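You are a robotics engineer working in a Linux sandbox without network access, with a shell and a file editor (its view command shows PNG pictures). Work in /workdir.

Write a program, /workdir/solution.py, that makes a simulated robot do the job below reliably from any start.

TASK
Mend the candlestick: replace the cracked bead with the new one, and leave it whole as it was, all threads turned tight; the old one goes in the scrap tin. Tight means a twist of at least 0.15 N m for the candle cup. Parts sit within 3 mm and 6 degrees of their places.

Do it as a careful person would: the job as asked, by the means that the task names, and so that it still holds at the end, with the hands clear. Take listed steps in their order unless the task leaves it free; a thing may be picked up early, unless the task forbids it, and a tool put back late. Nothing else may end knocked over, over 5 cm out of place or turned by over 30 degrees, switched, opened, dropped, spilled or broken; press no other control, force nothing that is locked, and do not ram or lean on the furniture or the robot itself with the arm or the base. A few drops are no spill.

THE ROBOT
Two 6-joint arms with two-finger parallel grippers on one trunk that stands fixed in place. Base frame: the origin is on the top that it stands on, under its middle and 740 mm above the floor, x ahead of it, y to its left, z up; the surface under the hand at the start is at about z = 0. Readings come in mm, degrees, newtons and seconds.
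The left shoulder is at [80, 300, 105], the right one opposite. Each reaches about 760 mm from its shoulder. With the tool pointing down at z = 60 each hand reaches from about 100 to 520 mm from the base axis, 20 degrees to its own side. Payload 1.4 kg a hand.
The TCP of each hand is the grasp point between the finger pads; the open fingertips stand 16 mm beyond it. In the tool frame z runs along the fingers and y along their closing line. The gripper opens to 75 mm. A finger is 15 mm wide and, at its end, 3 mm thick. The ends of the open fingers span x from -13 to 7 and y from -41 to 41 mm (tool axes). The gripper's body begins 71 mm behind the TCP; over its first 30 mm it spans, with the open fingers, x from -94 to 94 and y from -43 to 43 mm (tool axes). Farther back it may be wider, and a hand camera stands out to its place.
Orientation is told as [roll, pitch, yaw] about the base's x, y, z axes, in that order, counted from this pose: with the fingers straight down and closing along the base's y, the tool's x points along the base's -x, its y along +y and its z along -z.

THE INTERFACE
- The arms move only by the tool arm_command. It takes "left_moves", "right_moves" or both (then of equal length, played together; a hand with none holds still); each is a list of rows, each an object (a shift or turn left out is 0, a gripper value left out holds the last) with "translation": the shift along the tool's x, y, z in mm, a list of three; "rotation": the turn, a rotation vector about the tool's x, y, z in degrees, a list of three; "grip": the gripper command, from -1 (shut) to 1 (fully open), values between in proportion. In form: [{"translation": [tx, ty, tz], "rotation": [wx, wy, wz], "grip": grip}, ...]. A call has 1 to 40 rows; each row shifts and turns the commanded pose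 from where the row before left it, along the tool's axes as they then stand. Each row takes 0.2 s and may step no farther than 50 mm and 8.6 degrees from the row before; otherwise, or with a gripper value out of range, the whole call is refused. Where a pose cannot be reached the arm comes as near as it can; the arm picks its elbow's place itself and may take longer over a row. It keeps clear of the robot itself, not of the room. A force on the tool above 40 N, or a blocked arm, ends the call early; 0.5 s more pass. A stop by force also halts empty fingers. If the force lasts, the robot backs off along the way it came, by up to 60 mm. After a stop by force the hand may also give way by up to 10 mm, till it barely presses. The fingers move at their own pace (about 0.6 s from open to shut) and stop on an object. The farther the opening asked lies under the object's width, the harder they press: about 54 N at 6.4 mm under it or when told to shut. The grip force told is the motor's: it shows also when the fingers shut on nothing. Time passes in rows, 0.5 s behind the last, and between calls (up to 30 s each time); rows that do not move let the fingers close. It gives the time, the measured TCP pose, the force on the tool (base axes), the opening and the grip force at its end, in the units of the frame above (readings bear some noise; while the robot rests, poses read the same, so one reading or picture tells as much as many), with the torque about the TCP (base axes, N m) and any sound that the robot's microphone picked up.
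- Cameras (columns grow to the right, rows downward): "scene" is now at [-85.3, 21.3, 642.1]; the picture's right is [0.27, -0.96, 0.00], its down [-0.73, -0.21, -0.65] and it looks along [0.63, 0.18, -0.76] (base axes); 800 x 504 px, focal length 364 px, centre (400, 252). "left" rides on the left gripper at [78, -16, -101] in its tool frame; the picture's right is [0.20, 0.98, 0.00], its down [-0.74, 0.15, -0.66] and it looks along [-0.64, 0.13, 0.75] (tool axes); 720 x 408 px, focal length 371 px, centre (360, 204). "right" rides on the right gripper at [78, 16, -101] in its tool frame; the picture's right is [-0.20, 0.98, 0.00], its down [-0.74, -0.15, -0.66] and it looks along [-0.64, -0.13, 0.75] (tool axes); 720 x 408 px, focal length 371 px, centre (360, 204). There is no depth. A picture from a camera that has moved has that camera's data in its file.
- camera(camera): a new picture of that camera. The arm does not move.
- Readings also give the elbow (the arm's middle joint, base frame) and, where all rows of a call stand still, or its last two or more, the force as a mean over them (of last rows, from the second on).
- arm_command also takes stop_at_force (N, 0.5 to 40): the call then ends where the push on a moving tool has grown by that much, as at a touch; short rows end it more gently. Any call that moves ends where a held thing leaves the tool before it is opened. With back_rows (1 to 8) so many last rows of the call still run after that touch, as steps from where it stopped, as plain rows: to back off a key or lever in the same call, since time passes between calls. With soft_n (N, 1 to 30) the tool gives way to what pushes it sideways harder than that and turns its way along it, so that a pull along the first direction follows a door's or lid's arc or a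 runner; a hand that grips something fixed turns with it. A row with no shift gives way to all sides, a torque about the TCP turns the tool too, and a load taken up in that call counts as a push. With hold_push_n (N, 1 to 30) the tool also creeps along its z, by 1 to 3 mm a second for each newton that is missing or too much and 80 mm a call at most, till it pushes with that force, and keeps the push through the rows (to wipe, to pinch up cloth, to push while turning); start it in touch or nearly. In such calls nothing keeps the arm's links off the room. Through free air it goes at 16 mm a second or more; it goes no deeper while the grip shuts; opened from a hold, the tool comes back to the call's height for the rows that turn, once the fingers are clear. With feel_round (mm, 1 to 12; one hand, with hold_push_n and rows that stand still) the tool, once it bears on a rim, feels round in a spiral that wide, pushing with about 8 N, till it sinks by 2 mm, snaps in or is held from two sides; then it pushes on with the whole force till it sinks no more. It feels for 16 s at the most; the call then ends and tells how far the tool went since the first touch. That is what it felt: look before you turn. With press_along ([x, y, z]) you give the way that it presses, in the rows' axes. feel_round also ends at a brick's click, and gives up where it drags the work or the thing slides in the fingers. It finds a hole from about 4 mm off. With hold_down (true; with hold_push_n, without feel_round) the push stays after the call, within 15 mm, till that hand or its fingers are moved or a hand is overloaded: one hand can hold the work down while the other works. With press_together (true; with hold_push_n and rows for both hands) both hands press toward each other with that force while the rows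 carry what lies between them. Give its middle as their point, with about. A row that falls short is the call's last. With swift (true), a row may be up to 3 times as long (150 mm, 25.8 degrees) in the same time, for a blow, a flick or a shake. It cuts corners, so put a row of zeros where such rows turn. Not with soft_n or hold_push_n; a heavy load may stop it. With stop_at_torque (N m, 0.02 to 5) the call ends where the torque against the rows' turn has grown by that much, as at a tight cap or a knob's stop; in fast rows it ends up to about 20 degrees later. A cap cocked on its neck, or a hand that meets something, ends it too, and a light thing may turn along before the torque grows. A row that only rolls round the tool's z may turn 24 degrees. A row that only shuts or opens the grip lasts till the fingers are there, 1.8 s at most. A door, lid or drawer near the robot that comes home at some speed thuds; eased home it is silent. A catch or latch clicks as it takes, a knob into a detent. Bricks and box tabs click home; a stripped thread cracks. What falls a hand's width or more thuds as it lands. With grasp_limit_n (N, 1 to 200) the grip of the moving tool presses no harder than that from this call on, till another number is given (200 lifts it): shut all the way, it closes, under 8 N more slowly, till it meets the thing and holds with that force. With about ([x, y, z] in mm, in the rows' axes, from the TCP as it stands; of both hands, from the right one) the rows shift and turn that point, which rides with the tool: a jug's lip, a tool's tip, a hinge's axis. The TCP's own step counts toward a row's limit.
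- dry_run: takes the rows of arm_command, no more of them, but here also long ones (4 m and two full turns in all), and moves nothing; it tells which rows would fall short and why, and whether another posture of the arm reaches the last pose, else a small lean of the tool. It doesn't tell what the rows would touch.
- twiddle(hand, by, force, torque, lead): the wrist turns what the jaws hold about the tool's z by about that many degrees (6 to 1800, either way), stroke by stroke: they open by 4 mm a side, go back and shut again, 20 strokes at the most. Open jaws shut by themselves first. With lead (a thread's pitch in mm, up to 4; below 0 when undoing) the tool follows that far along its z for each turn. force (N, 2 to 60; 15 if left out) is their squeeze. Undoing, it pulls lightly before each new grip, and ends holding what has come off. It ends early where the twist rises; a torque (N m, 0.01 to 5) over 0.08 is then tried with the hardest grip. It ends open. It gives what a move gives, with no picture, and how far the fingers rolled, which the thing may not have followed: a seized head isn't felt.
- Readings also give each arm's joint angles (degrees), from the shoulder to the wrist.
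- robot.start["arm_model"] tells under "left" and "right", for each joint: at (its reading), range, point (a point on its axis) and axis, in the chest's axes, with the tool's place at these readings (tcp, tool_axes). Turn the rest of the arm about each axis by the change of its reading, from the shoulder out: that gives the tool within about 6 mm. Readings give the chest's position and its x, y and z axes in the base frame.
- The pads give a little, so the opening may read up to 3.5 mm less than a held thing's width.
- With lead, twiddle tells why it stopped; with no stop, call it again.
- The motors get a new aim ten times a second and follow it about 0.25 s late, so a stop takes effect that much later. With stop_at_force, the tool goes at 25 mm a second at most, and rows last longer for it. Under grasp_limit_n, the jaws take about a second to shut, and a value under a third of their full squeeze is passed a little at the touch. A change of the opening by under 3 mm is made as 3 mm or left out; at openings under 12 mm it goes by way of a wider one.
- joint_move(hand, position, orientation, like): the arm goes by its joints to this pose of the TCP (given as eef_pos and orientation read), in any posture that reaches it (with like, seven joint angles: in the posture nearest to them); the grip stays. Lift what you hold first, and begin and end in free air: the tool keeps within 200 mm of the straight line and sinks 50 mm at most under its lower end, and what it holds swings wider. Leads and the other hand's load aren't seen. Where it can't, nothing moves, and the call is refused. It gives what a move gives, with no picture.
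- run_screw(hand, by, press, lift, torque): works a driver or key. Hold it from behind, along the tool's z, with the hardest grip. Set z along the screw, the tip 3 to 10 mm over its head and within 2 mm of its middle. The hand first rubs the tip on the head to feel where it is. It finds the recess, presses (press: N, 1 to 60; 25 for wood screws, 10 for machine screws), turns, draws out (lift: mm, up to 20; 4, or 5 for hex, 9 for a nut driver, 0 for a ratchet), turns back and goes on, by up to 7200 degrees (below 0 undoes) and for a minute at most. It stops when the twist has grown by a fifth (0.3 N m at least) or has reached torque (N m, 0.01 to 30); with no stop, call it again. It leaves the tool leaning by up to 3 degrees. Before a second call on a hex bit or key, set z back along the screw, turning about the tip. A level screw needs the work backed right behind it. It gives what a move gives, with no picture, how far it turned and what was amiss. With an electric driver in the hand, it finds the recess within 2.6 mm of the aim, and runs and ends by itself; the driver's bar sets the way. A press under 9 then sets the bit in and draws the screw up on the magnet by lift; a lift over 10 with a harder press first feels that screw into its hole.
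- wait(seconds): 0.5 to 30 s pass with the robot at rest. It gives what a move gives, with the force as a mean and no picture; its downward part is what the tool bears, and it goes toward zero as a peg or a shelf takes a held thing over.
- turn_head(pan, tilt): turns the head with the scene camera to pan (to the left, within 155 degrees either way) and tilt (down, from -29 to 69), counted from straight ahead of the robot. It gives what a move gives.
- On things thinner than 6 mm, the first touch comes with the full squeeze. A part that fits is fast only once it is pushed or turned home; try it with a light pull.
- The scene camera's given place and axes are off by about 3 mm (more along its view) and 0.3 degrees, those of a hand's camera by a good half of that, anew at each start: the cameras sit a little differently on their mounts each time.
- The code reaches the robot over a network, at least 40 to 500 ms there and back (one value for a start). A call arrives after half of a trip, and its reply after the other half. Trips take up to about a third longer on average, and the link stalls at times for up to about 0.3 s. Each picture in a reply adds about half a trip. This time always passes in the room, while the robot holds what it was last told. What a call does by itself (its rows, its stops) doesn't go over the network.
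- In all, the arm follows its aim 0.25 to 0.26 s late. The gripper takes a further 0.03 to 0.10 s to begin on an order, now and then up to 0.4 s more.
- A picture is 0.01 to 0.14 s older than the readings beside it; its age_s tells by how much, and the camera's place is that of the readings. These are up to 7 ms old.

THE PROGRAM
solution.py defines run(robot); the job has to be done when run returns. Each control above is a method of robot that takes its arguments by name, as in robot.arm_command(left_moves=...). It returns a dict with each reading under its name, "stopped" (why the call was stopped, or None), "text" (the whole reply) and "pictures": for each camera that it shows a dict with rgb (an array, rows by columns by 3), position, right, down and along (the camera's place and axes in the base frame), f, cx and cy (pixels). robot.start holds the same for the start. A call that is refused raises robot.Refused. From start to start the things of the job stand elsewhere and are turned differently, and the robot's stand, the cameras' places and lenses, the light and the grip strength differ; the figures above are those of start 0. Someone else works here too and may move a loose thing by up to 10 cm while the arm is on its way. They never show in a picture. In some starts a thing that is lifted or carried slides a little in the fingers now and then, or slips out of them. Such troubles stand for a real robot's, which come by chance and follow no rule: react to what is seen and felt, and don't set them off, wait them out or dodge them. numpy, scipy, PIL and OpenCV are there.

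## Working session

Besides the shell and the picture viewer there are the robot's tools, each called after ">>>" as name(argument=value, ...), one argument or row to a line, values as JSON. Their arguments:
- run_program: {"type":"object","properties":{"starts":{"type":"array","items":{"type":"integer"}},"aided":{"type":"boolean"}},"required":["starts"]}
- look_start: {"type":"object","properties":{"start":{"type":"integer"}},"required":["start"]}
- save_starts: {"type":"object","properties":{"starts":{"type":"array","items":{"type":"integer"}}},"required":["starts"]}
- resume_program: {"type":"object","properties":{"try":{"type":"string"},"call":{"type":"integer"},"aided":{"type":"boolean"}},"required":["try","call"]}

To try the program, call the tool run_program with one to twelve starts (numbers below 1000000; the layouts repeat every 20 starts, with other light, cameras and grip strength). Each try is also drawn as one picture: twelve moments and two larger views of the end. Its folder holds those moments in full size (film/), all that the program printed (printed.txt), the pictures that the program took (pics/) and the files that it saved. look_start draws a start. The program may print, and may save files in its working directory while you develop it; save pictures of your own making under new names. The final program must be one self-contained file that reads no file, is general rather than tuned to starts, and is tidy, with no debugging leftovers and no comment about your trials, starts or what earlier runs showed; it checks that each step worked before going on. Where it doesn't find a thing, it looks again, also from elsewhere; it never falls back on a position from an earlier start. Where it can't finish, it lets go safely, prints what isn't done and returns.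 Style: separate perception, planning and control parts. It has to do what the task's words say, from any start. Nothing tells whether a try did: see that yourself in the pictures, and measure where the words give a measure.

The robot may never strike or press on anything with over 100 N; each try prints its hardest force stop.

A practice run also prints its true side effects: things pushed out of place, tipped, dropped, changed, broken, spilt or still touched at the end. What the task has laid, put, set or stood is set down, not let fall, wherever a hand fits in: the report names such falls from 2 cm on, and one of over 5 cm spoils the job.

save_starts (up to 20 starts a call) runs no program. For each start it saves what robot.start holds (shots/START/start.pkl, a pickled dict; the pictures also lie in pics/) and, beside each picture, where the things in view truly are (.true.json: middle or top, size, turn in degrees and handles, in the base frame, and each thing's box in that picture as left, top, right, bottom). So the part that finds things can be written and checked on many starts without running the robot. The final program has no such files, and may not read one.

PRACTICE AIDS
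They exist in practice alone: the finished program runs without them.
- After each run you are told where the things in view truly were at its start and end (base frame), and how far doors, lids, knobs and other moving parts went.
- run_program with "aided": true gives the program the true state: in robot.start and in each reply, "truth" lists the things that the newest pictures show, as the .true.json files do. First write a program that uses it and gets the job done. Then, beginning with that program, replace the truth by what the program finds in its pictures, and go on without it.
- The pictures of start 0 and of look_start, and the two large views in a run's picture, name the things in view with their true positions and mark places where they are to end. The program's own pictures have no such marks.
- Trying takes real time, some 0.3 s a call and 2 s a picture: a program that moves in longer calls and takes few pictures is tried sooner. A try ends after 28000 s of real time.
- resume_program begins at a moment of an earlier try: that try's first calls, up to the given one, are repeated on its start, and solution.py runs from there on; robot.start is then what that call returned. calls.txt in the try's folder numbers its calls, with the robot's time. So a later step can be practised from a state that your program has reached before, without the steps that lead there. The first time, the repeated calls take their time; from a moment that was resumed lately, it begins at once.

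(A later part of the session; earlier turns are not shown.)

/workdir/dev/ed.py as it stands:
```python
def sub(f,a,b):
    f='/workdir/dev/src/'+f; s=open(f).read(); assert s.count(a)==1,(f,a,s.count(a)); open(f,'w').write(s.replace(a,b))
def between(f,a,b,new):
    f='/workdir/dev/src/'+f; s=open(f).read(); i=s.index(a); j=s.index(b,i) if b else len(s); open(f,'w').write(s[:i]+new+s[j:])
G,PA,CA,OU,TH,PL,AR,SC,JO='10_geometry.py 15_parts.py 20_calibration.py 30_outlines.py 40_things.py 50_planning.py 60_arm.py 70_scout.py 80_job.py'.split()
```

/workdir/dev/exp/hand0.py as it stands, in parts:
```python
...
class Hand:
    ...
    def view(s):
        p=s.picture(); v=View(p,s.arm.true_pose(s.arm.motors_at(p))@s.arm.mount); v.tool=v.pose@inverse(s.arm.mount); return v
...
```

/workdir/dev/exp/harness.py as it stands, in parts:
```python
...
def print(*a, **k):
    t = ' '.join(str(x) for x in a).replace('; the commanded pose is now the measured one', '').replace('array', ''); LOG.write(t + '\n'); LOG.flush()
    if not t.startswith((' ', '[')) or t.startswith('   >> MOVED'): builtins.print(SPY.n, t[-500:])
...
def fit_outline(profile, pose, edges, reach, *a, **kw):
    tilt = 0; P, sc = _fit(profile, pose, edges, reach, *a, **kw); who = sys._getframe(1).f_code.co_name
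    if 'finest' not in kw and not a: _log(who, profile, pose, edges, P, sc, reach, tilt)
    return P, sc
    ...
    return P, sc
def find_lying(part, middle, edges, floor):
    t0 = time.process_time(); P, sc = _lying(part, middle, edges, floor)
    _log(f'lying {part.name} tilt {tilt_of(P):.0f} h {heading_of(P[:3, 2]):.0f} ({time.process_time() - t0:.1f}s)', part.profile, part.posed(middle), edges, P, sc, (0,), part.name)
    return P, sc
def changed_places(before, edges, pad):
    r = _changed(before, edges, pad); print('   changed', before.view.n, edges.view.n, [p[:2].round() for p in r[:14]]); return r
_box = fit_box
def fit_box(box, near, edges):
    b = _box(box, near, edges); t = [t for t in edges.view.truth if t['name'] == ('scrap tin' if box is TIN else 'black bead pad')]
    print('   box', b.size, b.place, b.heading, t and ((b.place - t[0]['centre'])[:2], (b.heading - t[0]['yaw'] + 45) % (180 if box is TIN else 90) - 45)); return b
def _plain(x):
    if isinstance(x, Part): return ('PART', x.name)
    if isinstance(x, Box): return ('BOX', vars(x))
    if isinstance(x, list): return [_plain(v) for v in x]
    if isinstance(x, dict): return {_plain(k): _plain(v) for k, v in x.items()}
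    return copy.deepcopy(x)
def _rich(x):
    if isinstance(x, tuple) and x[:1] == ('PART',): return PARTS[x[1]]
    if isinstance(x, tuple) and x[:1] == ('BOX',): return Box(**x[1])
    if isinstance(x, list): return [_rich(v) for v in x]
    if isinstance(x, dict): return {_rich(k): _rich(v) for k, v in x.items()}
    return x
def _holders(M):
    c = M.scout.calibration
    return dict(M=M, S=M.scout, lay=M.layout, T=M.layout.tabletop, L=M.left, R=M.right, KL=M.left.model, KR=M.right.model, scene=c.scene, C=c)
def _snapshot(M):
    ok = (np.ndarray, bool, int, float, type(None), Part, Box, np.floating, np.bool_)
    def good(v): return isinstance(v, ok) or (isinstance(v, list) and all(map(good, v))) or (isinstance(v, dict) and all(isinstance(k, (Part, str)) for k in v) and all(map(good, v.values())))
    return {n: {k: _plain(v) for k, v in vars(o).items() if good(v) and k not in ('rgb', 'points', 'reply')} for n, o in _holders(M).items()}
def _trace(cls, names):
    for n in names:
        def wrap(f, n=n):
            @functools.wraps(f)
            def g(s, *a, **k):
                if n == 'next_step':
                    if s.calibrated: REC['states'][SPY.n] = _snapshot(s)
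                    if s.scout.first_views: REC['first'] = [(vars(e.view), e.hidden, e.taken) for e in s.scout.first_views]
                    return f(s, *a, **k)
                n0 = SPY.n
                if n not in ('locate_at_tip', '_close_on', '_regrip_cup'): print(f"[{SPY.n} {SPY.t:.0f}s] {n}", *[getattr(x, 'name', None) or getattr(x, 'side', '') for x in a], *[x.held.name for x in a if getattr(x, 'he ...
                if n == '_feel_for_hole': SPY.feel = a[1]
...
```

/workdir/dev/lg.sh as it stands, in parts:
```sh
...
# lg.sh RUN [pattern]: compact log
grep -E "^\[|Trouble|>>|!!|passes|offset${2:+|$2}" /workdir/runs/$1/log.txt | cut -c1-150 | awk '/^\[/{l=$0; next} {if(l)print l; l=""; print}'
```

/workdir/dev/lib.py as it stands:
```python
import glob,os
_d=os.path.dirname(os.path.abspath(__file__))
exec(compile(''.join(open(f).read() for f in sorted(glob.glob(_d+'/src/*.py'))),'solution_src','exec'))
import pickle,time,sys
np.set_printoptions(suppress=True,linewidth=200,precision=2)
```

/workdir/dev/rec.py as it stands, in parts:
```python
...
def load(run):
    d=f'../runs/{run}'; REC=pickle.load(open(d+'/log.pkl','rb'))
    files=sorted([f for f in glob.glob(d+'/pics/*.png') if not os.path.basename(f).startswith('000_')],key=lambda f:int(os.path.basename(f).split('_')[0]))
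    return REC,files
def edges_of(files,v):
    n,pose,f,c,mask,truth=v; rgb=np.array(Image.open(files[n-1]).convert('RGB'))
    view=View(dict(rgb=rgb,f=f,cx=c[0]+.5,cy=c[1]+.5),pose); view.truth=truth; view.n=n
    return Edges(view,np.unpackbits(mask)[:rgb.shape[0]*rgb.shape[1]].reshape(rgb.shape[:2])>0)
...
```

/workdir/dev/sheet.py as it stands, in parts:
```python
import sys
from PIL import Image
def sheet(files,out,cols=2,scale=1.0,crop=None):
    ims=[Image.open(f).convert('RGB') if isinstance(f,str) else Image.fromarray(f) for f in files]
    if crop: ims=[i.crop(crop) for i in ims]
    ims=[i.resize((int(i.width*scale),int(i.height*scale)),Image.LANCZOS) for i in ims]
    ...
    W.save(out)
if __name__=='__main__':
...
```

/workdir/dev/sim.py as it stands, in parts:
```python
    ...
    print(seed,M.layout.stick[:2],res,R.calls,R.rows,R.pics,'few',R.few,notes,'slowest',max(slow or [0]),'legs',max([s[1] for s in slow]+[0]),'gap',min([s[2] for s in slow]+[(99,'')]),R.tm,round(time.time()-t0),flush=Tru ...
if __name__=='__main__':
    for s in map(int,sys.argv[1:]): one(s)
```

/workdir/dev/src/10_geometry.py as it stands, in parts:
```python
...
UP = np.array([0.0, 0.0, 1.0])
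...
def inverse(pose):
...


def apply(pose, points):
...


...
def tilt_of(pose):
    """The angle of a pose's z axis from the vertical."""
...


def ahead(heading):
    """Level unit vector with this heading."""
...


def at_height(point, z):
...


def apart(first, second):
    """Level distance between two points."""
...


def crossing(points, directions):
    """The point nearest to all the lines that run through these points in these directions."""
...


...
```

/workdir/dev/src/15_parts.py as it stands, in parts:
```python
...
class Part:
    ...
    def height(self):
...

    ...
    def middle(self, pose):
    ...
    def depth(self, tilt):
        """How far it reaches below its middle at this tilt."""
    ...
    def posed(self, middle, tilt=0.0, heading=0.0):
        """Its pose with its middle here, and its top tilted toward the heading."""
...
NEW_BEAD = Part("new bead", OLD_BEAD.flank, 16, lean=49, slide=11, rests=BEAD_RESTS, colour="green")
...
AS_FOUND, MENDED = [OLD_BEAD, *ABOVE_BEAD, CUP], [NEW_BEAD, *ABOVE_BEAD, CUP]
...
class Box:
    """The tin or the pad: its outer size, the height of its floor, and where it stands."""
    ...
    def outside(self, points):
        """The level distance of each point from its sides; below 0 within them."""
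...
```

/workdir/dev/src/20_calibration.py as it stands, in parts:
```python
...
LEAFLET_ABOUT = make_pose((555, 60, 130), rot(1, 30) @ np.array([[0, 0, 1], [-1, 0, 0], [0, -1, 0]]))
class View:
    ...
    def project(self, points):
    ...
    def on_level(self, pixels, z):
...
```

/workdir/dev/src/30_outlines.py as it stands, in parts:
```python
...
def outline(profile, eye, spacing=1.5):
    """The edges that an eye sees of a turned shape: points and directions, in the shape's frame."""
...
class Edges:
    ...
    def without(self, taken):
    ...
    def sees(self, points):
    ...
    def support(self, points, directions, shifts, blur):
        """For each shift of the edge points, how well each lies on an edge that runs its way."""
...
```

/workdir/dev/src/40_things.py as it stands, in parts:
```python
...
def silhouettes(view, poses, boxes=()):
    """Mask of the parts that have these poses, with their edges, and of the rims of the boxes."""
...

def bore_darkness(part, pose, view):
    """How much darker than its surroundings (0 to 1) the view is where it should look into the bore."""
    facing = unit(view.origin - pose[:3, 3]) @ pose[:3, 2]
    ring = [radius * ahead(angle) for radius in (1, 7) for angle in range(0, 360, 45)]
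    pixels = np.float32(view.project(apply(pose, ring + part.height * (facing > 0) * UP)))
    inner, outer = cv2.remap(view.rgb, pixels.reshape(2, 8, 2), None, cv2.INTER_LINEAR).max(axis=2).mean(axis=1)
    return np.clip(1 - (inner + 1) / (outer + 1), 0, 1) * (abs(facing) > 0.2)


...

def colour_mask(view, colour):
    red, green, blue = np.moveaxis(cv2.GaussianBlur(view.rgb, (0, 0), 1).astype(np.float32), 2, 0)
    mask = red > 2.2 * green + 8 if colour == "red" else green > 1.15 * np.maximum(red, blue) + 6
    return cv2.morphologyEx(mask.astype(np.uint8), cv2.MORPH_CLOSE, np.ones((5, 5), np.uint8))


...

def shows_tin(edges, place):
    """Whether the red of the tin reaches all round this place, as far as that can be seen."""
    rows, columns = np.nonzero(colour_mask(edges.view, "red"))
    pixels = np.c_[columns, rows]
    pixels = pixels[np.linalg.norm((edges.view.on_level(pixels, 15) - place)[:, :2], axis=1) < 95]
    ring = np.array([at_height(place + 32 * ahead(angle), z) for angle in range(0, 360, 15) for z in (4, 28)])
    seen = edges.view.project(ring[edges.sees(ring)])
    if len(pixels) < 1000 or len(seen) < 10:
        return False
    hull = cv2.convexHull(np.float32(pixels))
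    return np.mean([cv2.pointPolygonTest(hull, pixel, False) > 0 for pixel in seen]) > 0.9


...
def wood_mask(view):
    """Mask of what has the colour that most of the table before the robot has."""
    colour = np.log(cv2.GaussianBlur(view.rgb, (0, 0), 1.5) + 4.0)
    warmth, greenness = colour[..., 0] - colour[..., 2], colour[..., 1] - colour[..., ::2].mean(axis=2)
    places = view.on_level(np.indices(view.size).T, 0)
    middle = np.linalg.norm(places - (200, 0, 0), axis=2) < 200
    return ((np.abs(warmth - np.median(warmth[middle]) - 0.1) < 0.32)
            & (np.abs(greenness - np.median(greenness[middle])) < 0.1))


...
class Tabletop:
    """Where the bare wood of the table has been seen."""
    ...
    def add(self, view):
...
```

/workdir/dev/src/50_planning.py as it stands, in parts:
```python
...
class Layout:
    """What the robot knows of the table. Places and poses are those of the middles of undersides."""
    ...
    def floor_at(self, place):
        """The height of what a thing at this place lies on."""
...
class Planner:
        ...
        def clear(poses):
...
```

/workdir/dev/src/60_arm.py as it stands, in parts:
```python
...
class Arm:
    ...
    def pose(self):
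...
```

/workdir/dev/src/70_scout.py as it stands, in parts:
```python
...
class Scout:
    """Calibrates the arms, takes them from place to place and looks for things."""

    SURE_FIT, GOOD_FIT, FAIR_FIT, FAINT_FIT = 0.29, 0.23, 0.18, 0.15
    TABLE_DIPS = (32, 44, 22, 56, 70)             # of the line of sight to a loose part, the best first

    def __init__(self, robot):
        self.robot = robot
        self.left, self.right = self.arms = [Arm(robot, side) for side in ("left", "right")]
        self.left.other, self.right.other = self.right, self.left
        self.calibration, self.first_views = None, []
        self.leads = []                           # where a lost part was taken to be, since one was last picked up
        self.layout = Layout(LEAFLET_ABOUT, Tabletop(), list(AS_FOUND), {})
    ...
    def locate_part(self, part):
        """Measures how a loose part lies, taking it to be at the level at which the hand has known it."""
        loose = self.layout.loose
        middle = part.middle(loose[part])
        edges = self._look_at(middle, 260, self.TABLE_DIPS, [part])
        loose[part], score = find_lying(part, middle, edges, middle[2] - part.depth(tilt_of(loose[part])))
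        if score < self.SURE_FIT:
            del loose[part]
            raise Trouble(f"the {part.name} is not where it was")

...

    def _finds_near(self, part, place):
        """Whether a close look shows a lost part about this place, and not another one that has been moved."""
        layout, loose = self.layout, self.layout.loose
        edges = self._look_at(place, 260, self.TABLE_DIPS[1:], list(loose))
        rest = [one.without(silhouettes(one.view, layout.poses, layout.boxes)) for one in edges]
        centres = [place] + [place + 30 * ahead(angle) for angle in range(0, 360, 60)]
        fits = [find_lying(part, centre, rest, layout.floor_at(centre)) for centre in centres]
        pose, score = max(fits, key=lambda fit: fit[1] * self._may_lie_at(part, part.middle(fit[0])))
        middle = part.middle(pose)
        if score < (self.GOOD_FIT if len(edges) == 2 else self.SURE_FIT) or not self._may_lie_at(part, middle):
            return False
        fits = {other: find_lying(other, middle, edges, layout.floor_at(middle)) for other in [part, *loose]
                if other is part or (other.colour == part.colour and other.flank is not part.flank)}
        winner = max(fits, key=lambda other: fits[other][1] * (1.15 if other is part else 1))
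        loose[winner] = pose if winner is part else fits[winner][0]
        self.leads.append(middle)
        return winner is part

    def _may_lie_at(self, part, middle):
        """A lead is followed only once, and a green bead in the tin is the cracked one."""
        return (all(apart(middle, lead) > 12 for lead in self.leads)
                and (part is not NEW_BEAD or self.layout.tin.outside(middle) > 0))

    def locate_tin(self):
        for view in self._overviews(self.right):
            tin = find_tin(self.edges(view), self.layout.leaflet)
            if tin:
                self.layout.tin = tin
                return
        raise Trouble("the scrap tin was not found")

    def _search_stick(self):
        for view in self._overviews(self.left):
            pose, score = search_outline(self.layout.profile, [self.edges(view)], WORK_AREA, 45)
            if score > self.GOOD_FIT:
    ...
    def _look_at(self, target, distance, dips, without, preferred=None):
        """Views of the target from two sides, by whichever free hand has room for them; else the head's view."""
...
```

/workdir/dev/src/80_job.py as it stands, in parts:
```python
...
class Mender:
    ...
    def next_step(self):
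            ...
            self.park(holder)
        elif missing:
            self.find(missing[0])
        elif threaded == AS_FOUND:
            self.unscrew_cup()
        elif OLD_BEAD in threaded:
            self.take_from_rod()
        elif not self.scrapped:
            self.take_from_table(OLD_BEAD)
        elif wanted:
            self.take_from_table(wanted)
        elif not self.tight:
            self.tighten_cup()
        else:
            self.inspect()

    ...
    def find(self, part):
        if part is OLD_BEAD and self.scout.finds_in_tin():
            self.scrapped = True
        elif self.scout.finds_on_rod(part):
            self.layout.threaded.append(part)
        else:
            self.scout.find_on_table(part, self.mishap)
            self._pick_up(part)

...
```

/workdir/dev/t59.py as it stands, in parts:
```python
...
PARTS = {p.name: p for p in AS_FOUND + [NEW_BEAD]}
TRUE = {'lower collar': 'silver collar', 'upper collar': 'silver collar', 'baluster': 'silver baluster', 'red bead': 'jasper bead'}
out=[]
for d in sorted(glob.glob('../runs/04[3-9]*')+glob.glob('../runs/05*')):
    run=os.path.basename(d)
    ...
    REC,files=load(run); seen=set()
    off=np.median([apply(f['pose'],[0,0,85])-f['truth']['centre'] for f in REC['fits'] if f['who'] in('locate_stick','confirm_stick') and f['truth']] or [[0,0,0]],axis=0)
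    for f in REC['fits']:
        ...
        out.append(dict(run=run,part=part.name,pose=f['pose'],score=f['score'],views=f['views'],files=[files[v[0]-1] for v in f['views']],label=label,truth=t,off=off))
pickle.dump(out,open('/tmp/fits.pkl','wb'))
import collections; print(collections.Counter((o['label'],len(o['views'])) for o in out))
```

```bash
cd /workdir/dev; cat > t60.py <<'P'
from rec import *
PARTS = {p.name: p for p in AS_FOUND + [NEW_BEAD]}
out=pickle.load(open('/tmp/fits.pkl','rb')); cache={}
def E(o,k):
    key=o['files'][k]
    if key not in cache:
        if len(cache)>30: cache.clear()
        v=o['views'][k]; cache[key]=edges_of({v[0]-1:key},v)
    return cache[key]
def best_pose(part,pose,e):
    return fit_outline(part.profile,pose,[e],(3,3,0),e.view.pose[:3,:3],0.5)
def sectors(part,pose,e,n=6):
    eye=apply(inverse(pose),e.view.origin); pts,dirs=outline(part.profile,eye,1.2); W=apply(pose,pts)
    s=e.support(W,dirs@pose[:3,:3].T,np.zeros((1,3)),0.8)[0]; px=e.view.project(W); c=e.view.project(part.middle(pose)); seen=e.sees(W)
    k=((np.arctan2(*(px-c).T)+np.pi)/(2*np.pi)*n).astype(int)%n
    return np.array([s[(k==i)&seen].mean() if ((k==i)&seen).sum()>3 else np.nan for i in range(n)])
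def shares(part,pose,e):
    v=e.view; col=np.log(cv2.GaussianBlur(v.rgb,(0,0),1.0)+4.0); warm=col[...,0]-col[...,2]; lev=col.mean(axis=2)
    pts=apply(pose,[r*ahead(a)+z*UP for r,z in part.flank for a in range(0,360,20)]); m=np.zeros(lev.shape,np.uint8); cv2.fillConvexPoly(m,cv2.convexHull(np.int32(v.project(pts))),1)
    px=v.focal/np.linalg.norm(part.middle(pose)-v.origin); d=cv2.distanceTransform(1-m,cv2.DIST_L2,3)/px
    ring=(d>3)&(d<12)&~e.hidden; ins=(m>0)&~e.hidden
    pl=v.on_level(np.indices(v.size).T,0); tb=(np.linalg.norm(pl-part.middle(pose),axis=2)<150)&(warm>0.3)&(lev>np.log(40))
    w0,l0=(np.median(warm[tb]),np.median(lev[tb])) if tb.any() else (0.6,5)
    dark=lev<l0-0.9; grey=(warm<0.55*w0)&~dark
    f=lambda a,b: a[b].mean() if b.any() else np.nan
    return f(grey,ins),f(grey,ring),f(dark,ins),f(dark,ring)
if __name__=='__main__':
  for o in out:
    part=PARTS[o['part']]
    if part.colour!='silver': continue
    F=[]
    for k in range(len(o['views'])):
        e=E(o,k); P,sc=best_pose(part,o['pose'],e); s=np.sort(sectors(part,P,e)); s=s[~np.isnan(s)]
        F.append([sc,s[:3].mean() if len(s) else 0,s[0] if len(s) else 0,*shares(part,P,e)])
    o['F']=np.array(F)
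  pickle.dump(out,open('/tmp/fits2.pkl','wb'))
  for lab in('true','near','false'):
    for up in (0,1):
      X=np.array([np.nanmean(o['F'],axis=0) for o in out if 'F' in o and o['label']==lab and (tilt_of(o['pose'])<5)==up])
      print(lab,'upright' if up else 'tilted',len(X)); print(np.nanpercentile(X,[0,5,25,50,75,95,100],axis=0).T)
P
./py t60.py 2>&1 | grep -v Warn
```

```text
true tilted 99
[[0.25 0.27 0.4  0.43 0.44 0.46 0.48]
 [0.17 0.2  0.27 0.3  0.34 0.38 0.39]
 [0.06 0.11 0.15 0.2  0.24 0.29 0.36]
 [0.19 0.23 0.26 0.26 0.41 0.57 0.77]
 [0.   0.   0.   0.   0.17 0.27 0.45]
 [0.   0.01 0.02 0.03 0.09 0.2  0.21]
 [0.   0.   0.   0.   0.03 0.21 0.42]]
true upright 117
[[ 0.35  0.43  0.48  0.51  0.54  0.65  0.67]
 [ 0.16  0.25  0.32  0.47  0.5   0.58  0.61]
 [-0.05  0.1   0.26  0.43  0.47  0.55  0.59]
 [ 0.26  0.3   0.43  0.52  0.62  0.8   0.84]
 [ 0.    0.    0.    0.    0.04  0.15  0.36]
 [ 0.    0.    0.01  0.01  0.04  0.11  0.17]
 [ 0.    0.    0.    0.    0.02  0.06  0.77]]
near tilted 83
[[ 0.16  0.21  0.23  0.27  0.35  0.38  0.59]
 [-0.11 -0.01  0.04  0.08  0.14  0.18  0.48]
 [-0.31 -0.16 -0.09 -0.    0.04  0.11  0.37]
 [ 0.    0.06  0.18  0.3   0.63  0.94  1.  ]
 [ 0.    0.    0.07  0.18  0.29  0.48  0.62]
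 [ 0.    0.    0.01  0.12  0.67  0.91  0.99]
 [ 0.    0.    0.01  0.09  0.32  0.48  0.67]]
near upright 29
[[ 0.07  0.14  0.22  0.26  0.28  0.34  0.37]
 [-0.    0.05  0.09  0.14  0.16  0.22  0.24]
 [-0.07 -0.05 -0.03 -0.01  0.02  0.11  0.2 ]
 [ 0.    0.    0.04  0.05  0.3   0.54  0.71]
 [ 0.    0.    0.06  0.19  0.24  0.25  0.25]
 [ 0.    0.02  0.15  0.18  0.2   0.21  0.65]
 [ 0.    0.    0.    0.07  0.09  0.32  0.34]]
false tilted 132
[[ 0.07  0.19  0.24  0.28  0.32  0.4   0.65]
 [-0.07 -0.02  0.03  0.05  0.09  0.2   0.62]
 [-0.16 -0.11 -0.05 -0.01  0.02  0.1   0.57]
 [ 0.    0.    0.01  0.01  0.83  0.98  1.  ]
 [ 0.    0.    0.11  0.19  0.39  0.7   0.76]
 [ 0.    0.    0.    0.01  0.55  0.99  1.  ]
 [ 0.    0.    0.03  0.14  0.36  0.69  1.  ]]
false upright 7
[[ 0.23  0.23  0.25  0.38  0.38  0.39  0.39]
 [-0.02 -0.    0.06  0.33  0.38  0.38  0.38]
 [-0.07 -0.06  0.    0.06  0.08  0.13  0.15]
 [ 0.    0.    0.    0.    0.03  0.21  0.27]
 [ 0.    0.    0.    0.    0.05  0.07  0.07]
 [ 0.15  0.29  0.63  0.63  0.73  0.94  1.  ]
 [ 0.    0.07  0.22  0.22  0.33  0.82  1.  ]]
```

```bash
cd /workdir/dev; cat > replay.py <<'P'
"""Replays the close looks of logged searches with the present code."""
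from rec import *
import re,lib,collections
PARTS = {p.name: p for p in AS_FOUND + [NEW_BEAD]}
TRUE = {'lower collar': 'silver collar', 'upper collar': 'silver collar', 'baluster': 'silver baluster', 'red bead': 'jasper bead'}
def _rich(x):
    if isinstance(x, tuple) and x[:1] == ('PART',): return PARTS[x[1]]
    if isinstance(x, tuple) and x[:1] == ('BOX',): return Box(**x[1])
    if isinstance(x, list): return [_rich(v) for v in x]
    if isinstance(x, dict): return {_rich(k): _rich(v) for k, v in x.items()}
    return x
def collect():
  cases=[]
  for d in sorted(glob.glob('../runs/04[3-9]*')+glob.glob('../runs/05*')):
    run=os.path.basename(d)
    if not os.path.exists(d+'/log.pkl'): continue
    REC,files=load(run)
    off=np.median([apply(f['pose'],[0,0,85])-f['truth']['centre'] for f in REC['fits'] if f['who'] in('locate_stick','confirm_stick') and f['truth']] or [[0,0,0]],axis=0)
    first={}
    for f in REC['fits']:
        if f['who'].startswith('lying'): first.setdefault(f['views'][0][0],f)
    call=None; seen=set()
    for l in open(d+'/log.txt'):
        m=re.match(r'\[(\d+) \d+s\] (\w+) ?(.*)',l)
        if m: call=(int(m[1]),m[3].strip(),m[2]) if m[2] in('find_on_table','take_from_table') else None
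        m=re.match(r'   lying .*#\[(\d+)',l)
        if m and call and int(m[1]) not in seen and int(m[1]) in first:
            n=int(m[1]); seen.add(n); f=first[n]; ks=[k for k in REC['states'] if k<=call[0]]
            if not ks or call[1] not in PARTS: continue
            part=PARTS[call[1]]; place=part.middle(f['guess']); st=REC['states'][max(ks)]
            key=(call[2],part.name,tuple((place[:2]/8).round()),len(f['views']))
            if key in seen: continue
            seen.add(key); cases.append(dict(run=run,how=call[2],part=part.name,place=place,views=f['views'],files=[files[v[0]-1] for v in f['views']],lay=st['lay'],T=st['T'],off=off))
  pickle.dump(cases,open('/tmp/cases.pkl','wb')); print(len(cases),collections.Counter(c['how'] for c in cases))
def setup(c):
    S=Scout.__new__(Scout); S.leads=[]; S.layout=Layout(LEAFLET_ABOUT,Tabletop(),[],{}); vars(S.layout).update(_rich(c['lay'])); vars(S.layout.tabletop).update(c['T'])
    edges=[edges_of({v[0]-1:f},v) for v,f in zip(c['views'],c['files'])]; S._look_at=lambda *a,**k:edges
    return S,edges
def judge(c,part,pose,S):
    ts={(t['name'],tuple(t['centre'])):t for v in c['views'] for t in v[5] if 'centre' in t and t['name']==TRUE.get(part.name,part.name) and t['centre'][2]<38}.values()
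    ts=[t for t in ts if not any(o is not part and o.flank is part.flank and apart(o.middle(p),t['centre']+c['off'])<12 for o,p in S.layout.loose.items())]
    t=min(ts,key=lambda t:apart(c['place'],t['centre']+c['off']),default=None); d=t and apart(c['place'],t['centre']+c['off'])
    if pose is None: return ('MISS' if t and d<45 else 'none'),(d and round(d),t and t['tilt'])
    if not t: return 'FALSE',part.middle(pose).round()
    err=np.linalg.norm(part.middle(pose)-c['off']-t['centre']); dt=abs(tilt_of(pose)-t['tilt'])
    if 'collar' in part.name or 'bead' in part.name: dt=min(dt,abs(180-tilt_of(pose)-t['tilt']))
    return ('ok' if err<8 and dt<13 else 'POOR' if err<20 else 'FALSE'),(round(err,1),round(tilt_of(pose)),t['tilt'])
def one(k,c):
    S,edges=setup(c); part=PARTS[c['part']]; t0=time.time()
    if c['how']=='find_on_table': S.layout.loose.pop(part,None); S._finds_near(part,at_height(c['place'],12))
    else:
        try: S.locate_part(part)
        except Trouble: pass
    res=judge(c,part,S.layout.loose.get(part),S)
    print(k,res[0],c['run'],c['how'][:4],part.name.replace(' ','_'),[v[0] for v in c['views']],res[1],getattr(lib,'NOTE',''),round(time.time()-t0),flush=True)
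if __name__=='__main__':
    if sys.argv[1]=='collect': collect()
    else:
        cases=pickle.load(open('/tmp/cases.pkl','rb'))
        ks=range(int(sys.argv[2]),len(cases),2) if sys.argv[1]=='half' else map(int,sys.argv[1:])
        for k in ks: one(k,cases[k])
P
cat > rpall.sh <<'P'
(OMP_NUM_THREADS=1 python replay.py half 0 > /tmp/r1 2>&1 &  OMP_NUM_THREADS=1 python replay.py half 1 > /tmp/r2 2>&1; wait); sort -n /tmp/r1 /tmp/r2 > /tmp/r; awk '{print $4,$2}' /tmp/r | sort | uniq -c | tr '\n' ';'; echo; grep -v " ok \| none " /tmp/r | cut -c1-150
P
./py replay.py collect; time bash rpall.sh
```

```text
359 Counter({'find_on_table': 187, 'take_from_table': 172})
      4  ;      2 1010, "solution_src",;      2 1740, "solution_src",;      2 50, "/workdir/dev/replay.py",;      2 61, "/workdir/dev/replay.py",;      2 S._finds_near(part,at_height(c['place'],12)) c['how']=='find_on_table':;      2 call (most;      2 ks: k;      1 take POOR;     11 take ok;      2 value The;
                                                                 ~~~~~~~~~~~~~^^^^^^^^^^^^^^^^^^^^^^^^^^^^^^^
                                                                 ~~~~~~~~~~~~~^^^^^^^^^^^^^^^^^^^^^^^^^^^^^^^
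                 ~~~^^^^^^^^^^^^
                 ~~~^^^^^^^^^^^^
    for k in ks: one(k,cases[k])
    for k in ks: one(k,cases[k])
    if c['how']=='find_on_table': S.layout.loose.pop(part,None); S._finds_near(part,at_height(c['place'],12))
    if c['how']=='find_on_table': S.layout.loose.pop(part,None); S._finds_near(part,at_height(c['place'],12))
  File "/workdir/dev/replay.py", line 50, in one
  File "/workdir/dev/replay.py", line 50, in one
  File "/workdir/dev/replay.py", line 61, in <module>
  File "/workdir/dev/replay.py", line 61, in <module>
  File "solution_src", line 1010, in boxes
  File "solution_src", line 1010, in boxes
  File "solution_src", line 1740, in _finds_near
  File "solution_src", line 1740, in _finds_near
Traceback (most recent call last):
Traceback (most recent call last):
ValueError: The truth value of an array with more than one element is ambiguous. Use a.any() or a.all()
ValueError: The truth value of an array with more than one element is ambiguous. Use a.any() or a.all()
3 POOR 043_start39 take baluster [70] (np.float64(8.6), 0, 0)  0
real	0m9.902s
user	0m14.707s
sys	0m0.775s
```

```bash
cd /workdir/dev; sed -i "s/04\[3-9\]/04[4-9]/" replay.py; ./py replay.py collect; time bash rpall.sh | head -70
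```

```text
279 Counter({'find_on_table': 151, 'take_from_table': 128})
     25 find FALSE;      4 find POOR;     86 find none;     36 find ok;      7 take FALSE;      2 take POOR;      3 take none;    116 take ok;
30 POOR 044_start42 take lower_collar [62, 63] (np.float64(8.4), 0, 0)  1
33 POOR 044_start42 take upper_collar [88, 89] (np.float64(8.2), 0, 0)  1
45 FALSE 045_start45 find new_bead [107, 108] (np.float64(75.5), 0, 0)  6
54 FALSE 045_start45 find cracked_bead [199, 200] [295. 305.  24.]  7
68 POOR 045_start47 find new_bead [78] (np.float64(7.0), 25, 180)  4
69 POOR 045_start47 find new_bead [85] (np.float64(2.6), 60, 75)  4
77 FALSE 045_start47 take baluster [183, 184] [ 370. -133.   20.]  1
78 FALSE 045_start47 find baluster [191, 192] [139.  82.  23.]  7
80 FALSE 045_start47 find baluster [249, 250] [ 373. -131.   19.]  8
82 FALSE 045_start48 find candle_cup [36, 37] (np.float64(49.1), 69, 93)  7
97 FALSE 045_start49 find candle_cup [39, 40] (np.float64(836.5), 84, 0)  11
98 FALSE 045_start49 find candle_cup [41] (np.float64(33.8), 74, 0)  4
99 FALSE 045_start49 find candle_cup [55] (np.float64(46.1), 74, 0)  5
108 FALSE 045_start50 find candle_cup [70, 71] (np.float64(243.3), 89, 180)  9
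109 FALSE 045_start50 find candle_cup [73, 74] (np.float64(458.0), 74, 180)  8
110 FALSE 045_start50 find candle_cup [84, 85] (np.float64(253.5), 89, 180)  9
111 FALSE 045_start50 find candle_cup [88, 89] (np.float64(460.1), 79, 180)  8
114 FALSE 045_start50 find candle_cup [120, 121] (np.float64(458.8), 79, 180)  7
149 POOR 046_start47 find drip_pan [144, 145] (np.float64(8.5), 10, 169)  11
164 FALSE 046_start48 find candle_cup [68, 69] (np.float64(115.6), 79, 84)  6
166 FALSE 046_start48 find candle_cup [77, 78] (np.float64(111.5), 74, 84)  6
186 FALSE 046_start48 find candle_cup [124] (np.float64(127.9), 0, 84)  2
187 FALSE 046_start48 find drip_pan [131] (np.float64(86.0), 20, 0)  6
197 FALSE 046_start48 take candle_cup [211] (np.float64(123.1), 84, 84)  1
200 FALSE 046_start48 find candle_cup [236] (np.float64(498.2), 74, 84)  3
201 FALSE 046_start48 take candle_cup [238] (np.float64(544.8), 89, 84)  0
202 FALSE 046_start49 find candle_cup [39] (np.float64(39.1), 79, 85)  3
204 POOR 046_start49 find upper_collar [54, 55] (np.float64(15.5), 100, 180)  5
212 FALSE 046_start49 find upper_collar [79, 80] (np.float64(52.4), 90, 180)  10
216 FALSE 046_start49 find lower_collar [114] (np.float64(332.6), 95, 180)  5
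217 FALSE 046_start49 take lower_collar [117] (np.float64(328.5), 0, 180)  0
218 FALSE 046_start49 take lower_collar [120] (np.float64(327.1), 85, 180)  1
226 FALSE 046_start49 find upper_collar [164, 165] (np.float64(486.5), 90, 180)  11
227 FALSE 046_start49 take upper_collar [169, 170] (np.float64(491.8), 85, 180)  1
228 FALSE 046_start49 take upper_collar [173, 174] (np.float64(491.7), 85, 180)  1
238 FALSE 046_start51 find baluster [74, 75] (np.float64(185.1), 69, 84)  12
255 FALSE 046_start51 find lower_collar [144, 145] (np.float64(548.2), 75, 90)  8
258 FALSE 046_start51 find lower_collar [160, 161] (np.float64(554.2), 75, 90)  8
real	9m3.057s
user	16m58.024s
sys	0m12.272s
```

```bash
cd /workdir/dev; cat > /tmp/e.py <<'P'
from ed import *
between(TH,'def find_lying','def bore_darkness','''def find_lying(part, middle, edges, floor):
    """The pose of a part near this place, whichever way it lies.

    Each view is fitted by itself; the place is where their lines of sight cross. With one view, the part is
    taken to lie on the given level.
    """
    def fit(attitude, reach, finest):
        guess = middle
        if len(edges) == 1:
            guess = edges[0].view.on_level(edges[0].view.project(middle), floor + part.depth(attitude[0]))
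        poses, scores = zip(*(fit_outline(part.profile, part.posed(guess, *attitude), [one], (reach, reach, 0),
                                          one.view.pose[:3, :3], finest) for one in edges))
        merit = np.mean(scores) * (1 + 0.1 * (attitude[0] == 0))
        merit += np.mean([0.1 * bore_darkness(part, pose, one.view) + 0.5 * closure(part, pose, one)
                          for pose, one in zip(poses, edges)])
        middles = np.array([part.middle(pose) for pose in poses])
        return merit, crossing(eyes, middles - eyes) if len(edges) > 1 else middles[0], attitude

    eyes = np.array([one.view.origin for one in edges])
    resting = [(tilt, heading) for tilt in part.rests for heading in (range(0, 360, 20) if tilt % 180 else [0])]
    for reach, finest in ((18, 1), (7, 0.5)):
        fits = sorted((fit(attitude, reach, finest) for attitude in resting), key=lambda one: -one[0])
        _, middle, attitude = fits[0]
        resting = [(0, 0)] + [one[2] for one in fits[:10]]
    for step in (10, 5) if attitude[0] % 180 else ():
        near = itertools.product(*(angle + np.array([-step, 0, step]) for angle in attitude))
        _, middle, attitude = max((fit(one, 6, 0.5) for one in near), key=lambda one: one[0])
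    return part.posed(middle, *attitude)


def closure(part, pose, edges):
    """The support of the weaker half of a part's outline in a view; a chance fit has it on one side only."""
    points, directions = outline(part.profile, apply(inverse(pose), edges.view.origin), 1.2)
    points, directions = apply(pose, points), directions @ pose[:3, :3].T
    support, seen = edges.support(points, directions, np.zeros((1, 3)), 0.8)[0], edges.sees(points)
    pixels = edges.view.project(points)
    sectors = np.degrees(np.arctan2(*(pixels - pixels.mean(axis=0)).T)) // 60
    means = [support[seen & (sectors == n)].mean() for n in range(-3, 3) if np.sum(seen & (sectors == n)) > 3]
    return np.mean(sorted(means + [0] * (5 - len(means)))[:3])


def likeness(part, pose, edges, floor):
    """How surely (0 to 1) the views show this part lying in this pose on a floor of this height."""
    poses = [fit_outline(part.profile, pose, [one], (3, 3, 0), one.view.pose[:3, :3], 0.5)[0] for one in edges]
    bodies = [silhouettes(one.view, {part: pose}) & ~one.hidden for one in edges]
    share = np.mean([np.sum(colour_mask(one.view, part.colour)[body]) / (body.sum() + 1)
                     for one, body in zip(edges, bodies)])
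    hovering = part.middle(pose)[2] - floor - part.depth(tilt_of(pose))
    if share < (0.1 if part.colour == "silver" else 0.3) or abs(hovering) > 16:
        return 0.0
    return np.mean([closure(part, own, one) for own, one in zip(poses, edges)])


''')
between(TH,'def colour_mask','def shows_tin','''def tints(view):
    """For each pixel the logarithms of its brightness, of red over blue, and of green over the two."""
    colour = np.log(cv2.GaussianBlur(view.rgb, (0, 0), 1.5) + 4.0)
    return colour.mean(axis=2), colour[..., 0] - colour[..., 2], colour[..., 1] - colour[..., ::2].mean(axis=2)


def colour_mask(view, colour):
    if colour == "silver":
        level, warmth, greenness = tints(view)
        wood = warmth >= min(0.3, warmth.max())
        return ((level > np.median(level[wood & (level >= min(3.7, level[wood].max()))]) - 0.9)
                & (warmth < 0.55 * np.median(warmth[wood])) & (greenness < 0.15))
    red, green, blue = np.moveaxis(cv2.GaussianBlur(view.rgb, (0, 0), 1).astype(np.float32), 2, 0)
    mask = red > 2.2 * green + 8 if colour == "red" else green > 1.15 * np.maximum(red, blue) + 6
    return cv2.morphologyEx(mask.astype(np.uint8), cv2.MORPH_CLOSE, np.ones((5, 5), np.uint8))


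''')
sub(TH,'''    colour = np.log(cv2.GaussianBlur(view.rgb, (0, 0), 1.5) + 4.0)
    warmth, greenness = colour[..., 0] - colour[..., 2], colour[..., 1] - colour[..., ::2].mean(axis=2)
    places =''','''    _, warmth, greenness = tints(view)
    places =''')
sub(SC,'''        loose[part], score = find_lying(part, middle, edges, middle[2] - part.depth(tilt_of(loose[part])))
        if score < self.SURE_FIT:
''','''        floor = middle[2] - part.depth(tilt_of(loose[part]))
        loose[part] = find_lying(part, middle, edges, floor)
        NOTE[:] = [round(likeness(part, loose[part], edges, floor), 2)]
        if likeness(part, loose[part], edges, floor) < self.LIKELY:
''')
between(SC,'    def _finds_near','    def locate_tin','''    def _finds_near(self, part, place):
        """Whether a close look shows a lost part about this place, and not another one that has been moved."""
        layout, loose = self.layout, self.layout.loose
        edges = self._look_at(place, 260, self.TABLE_DIPS[1:], list(loose))
        rest = [one.without(silhouettes(one.view, layout.poses)) for one in edges]

        def fit(kind, centre, views):
            pose = find_lying(kind, centre, views, layout.floor_at(centre))
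            middle = kind.middle(pose)
            return likeness(kind, pose, edges, layout.floor_at(middle)) * self._may_lie_at(kind, middle), pose

        centres = [place] + [place + 30 * ahead(angle) for angle in range(0, 360, 60)]
        best = max((fit(part, centre, rest) for centre in centres), key=lambda one: one[0])
        middle = part.middle(best[1])
        score, pose = max(best, fit(part, middle, edges), key=lambda one: one[0])
        NOTE[:] = [round(best[0], 2), round(score, 2)]
        if score < self.LIKELY:
            return False
        fits = {other: fit(other, middle, edges) for other in loose
                if other.colour == part.colour and other.flank is not part.flank}
        fits[part] = (1.15 * score, pose)
        winner = max(fits, key=lambda kind: fits[kind][0])
        loose[winner] = fits[winner][1]
        self.leads.append(middle)
        return winner is part

    def _may_lie_at(self, part, middle):
        """Not where another part is, nor where it was twice taken to be; and the bead in the tin is the old one."""
        return (all(apart(middle, other.middle(pose)) > 14 for other, pose in self.layout.poses.items()
                    if other is not part)
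                and sum(apart(middle, lead) < 12 for lead in self.leads) < 2
                and (part is not NEW_BEAD or self.layout.tin.outside(middle) > 0))

''')
sub(SC,'''    SURE_FIT, GOOD_FIT, FAIR_FIT, FAINT_FIT = 0.29, 0.23, 0.18, 0.15
''','''    GOOD_FIT, FAIR_FIT, FAINT_FIT, LIKELY = 0.23, 0.18, 0.15, 0.16
''')
P
PYTHONPATH=. python /tmp/e.py; echo 'NOTE=[]' >> lib.py; sed -i 's/getattr(lib,.NOTE.,..)/*map(float,lib.NOTE)/' replay.py; cp /tmp/r /tmp/r_old; time timeout 575 bash rpall.sh | head -70
```

```text
real	9m35.006s
user	0m0.013s
sys	0m0.000s
```

```bash
cd /workdir/dev; pkill -f replay.py; sort -n /tmp/r1 /tmp/r2 > /tmp/r; wc -l /tmp/r; awk '{print $4,$2}' /tmp/r | sort | uniq -c | tr '\n' ';'; echo; sed -i 's/np.float64//' /tmp/r; grep -v " ok \| none " /tmp/r | cut -c1-150; echo; echo lowest ok; grep " ok " /tmp/r | awk '{print $(NF-1), $0}' | sort -n | head -14; echo highest none; grep " none " /tmp/r | awk '{print $(NF-1), $0}' | sort -rn | head -10
```

```text
237 /tmp/r
      7 find FALSE;      3 find POOR;     82 find none;     33 find ok;      1 take FALSE;      2 take POOR;      8 take none;    101 take ok;
30 POOR 044_start42 take lower_collar [62, 63] ((8.4), 0, 0) 0.46 1
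33 POOR 044_start42 take upper_collar [88, 89] ((8.2), 0, 0) 0.5 1
45 FALSE 045_start45 find new_bead [107, 108] ((75.5), 0, 0) 0.44 0.44 8
54 FALSE 045_start45 find cracked_bead [199, 200] [295. 305.  24.] 0.5 0.5 12
68 POOR 045_start47 find new_bead [78] ((9.0), 0, 180) 0.5 0.51 5
69 POOR 045_start47 find new_bead [85] ((3.7), 50, 75) 0.54 0.54 6
77 FALSE 045_start47 take baluster [183, 184] [ 370. -133.   20.] 0.27 1
78 FALSE 045_start47 find baluster [191, 192] [140.  81.  23.] 0.31 0.31 12
80 FALSE 045_start47 find baluster [249, 250] [ 373. -131.   19.] 0.21 0.21 12
149 POOR 046_start47 find drip_pan [144, 145] ((8.9), 10, 169) 0.48 0.48 11
161 FALSE 046_start48 find candle_cup [63, 64] ((109.6), 74, 84) 0.02 0.17 8
187 FALSE 046_start48 find drip_pan [131] ((86.0), 20, 0) 0.21 0.21 6
188 FALSE 046_start48 find drip_pan [135] ((91.9), 20, 0) 0.17 0.17 10

lowest ok
0.18 193 ok 046_start48 take baluster [179, 180] ((6.3), 0, 0) 0.18 2
0.2 100 ok 045_start50 find candle_cup [39, 40] ((3.6), 180, 180) 0.2 0.2 9
0.2 101 ok 045_start50 find candle_cup [48, 49] ((2.7), 180, 180) 0.2 0.2 8
0.21 4 ok 044_start35 take baluster [124, 125] ((5.9), 0, 0) 0.21 2
0.23 106 ok 045_start50 find candle_cup [65, 66] ((2.2), 180, 180) 0.23 0.23 7
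0.23 132 ok 046_start45 take baluster [93, 94] ((5.4), 0, 0) 0.23 1
0.24 32 ok 044_start42 find baluster [78, 79] ((7.2), 0, 0) 0.24 0.24 13
0.28 124 ok 045_start50 take candle_cup [227, 228] ((3.2), 180, 180) 0.28 1
0.28 23 ok 044_start41 take baluster [66, 67] ((3.7), 0, 0) 0.28 1
0.28 31 ok 044_start42 take baluster [72, 73] ((6.6), 0, 0) 0.28 1
0.28 73 ok 045_start47 find baluster [113, 114] ((2.6), 180, 180) 0.28 0.28 10
0.28 83 ok 045_start48 find candle_cup [38, 39] ((2.8), 89, 93) 0.28 0.28 9
0.28 89 ok 045_start48 take baluster [92, 93] ((2.4), 0, 0) 0.28 1
0.29 11 ok 044_start36 take baluster [66, 67] ((3.2), 0, 0) 0.29 1
highest none
0.2 216 none 046_start49 find lower_collar [114] (223, 180) 0.08 0.2 4
0.16 99 none 045_start49 find candle_cup [55] (77, 0) 0.16 0.16 5
0.16 171 none 046_start48 find candle_cup [96] (648, 84) 0.09 0.16 4
0.15 178 none 046_start48 find candle_cup [109, 110] (67, 84) 0.15 0.15 8
0.14 163 none 046_start48 find candle_cup [67] (68, 84) 0.14 0.14 4
0.13 159 none 046_start48 find candle_cup [60] (637, 84) 0.13 0.13 4
0.12 166 none 046_start48 find candle_cup [77, 78] (102, 84) 0.12 0.12 7
0.1 105 none 045_start50 find candle_cup [58, 59] (72, 180) 0.1 0.1 9
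0.09 239 none 046_start51 find baluster [81, 82] (226, 84) 0.09 0.09 12
0.08 230 none 046_start51 find upper_collar [47, 48] (515, 0) 0.06 0.08 6
```

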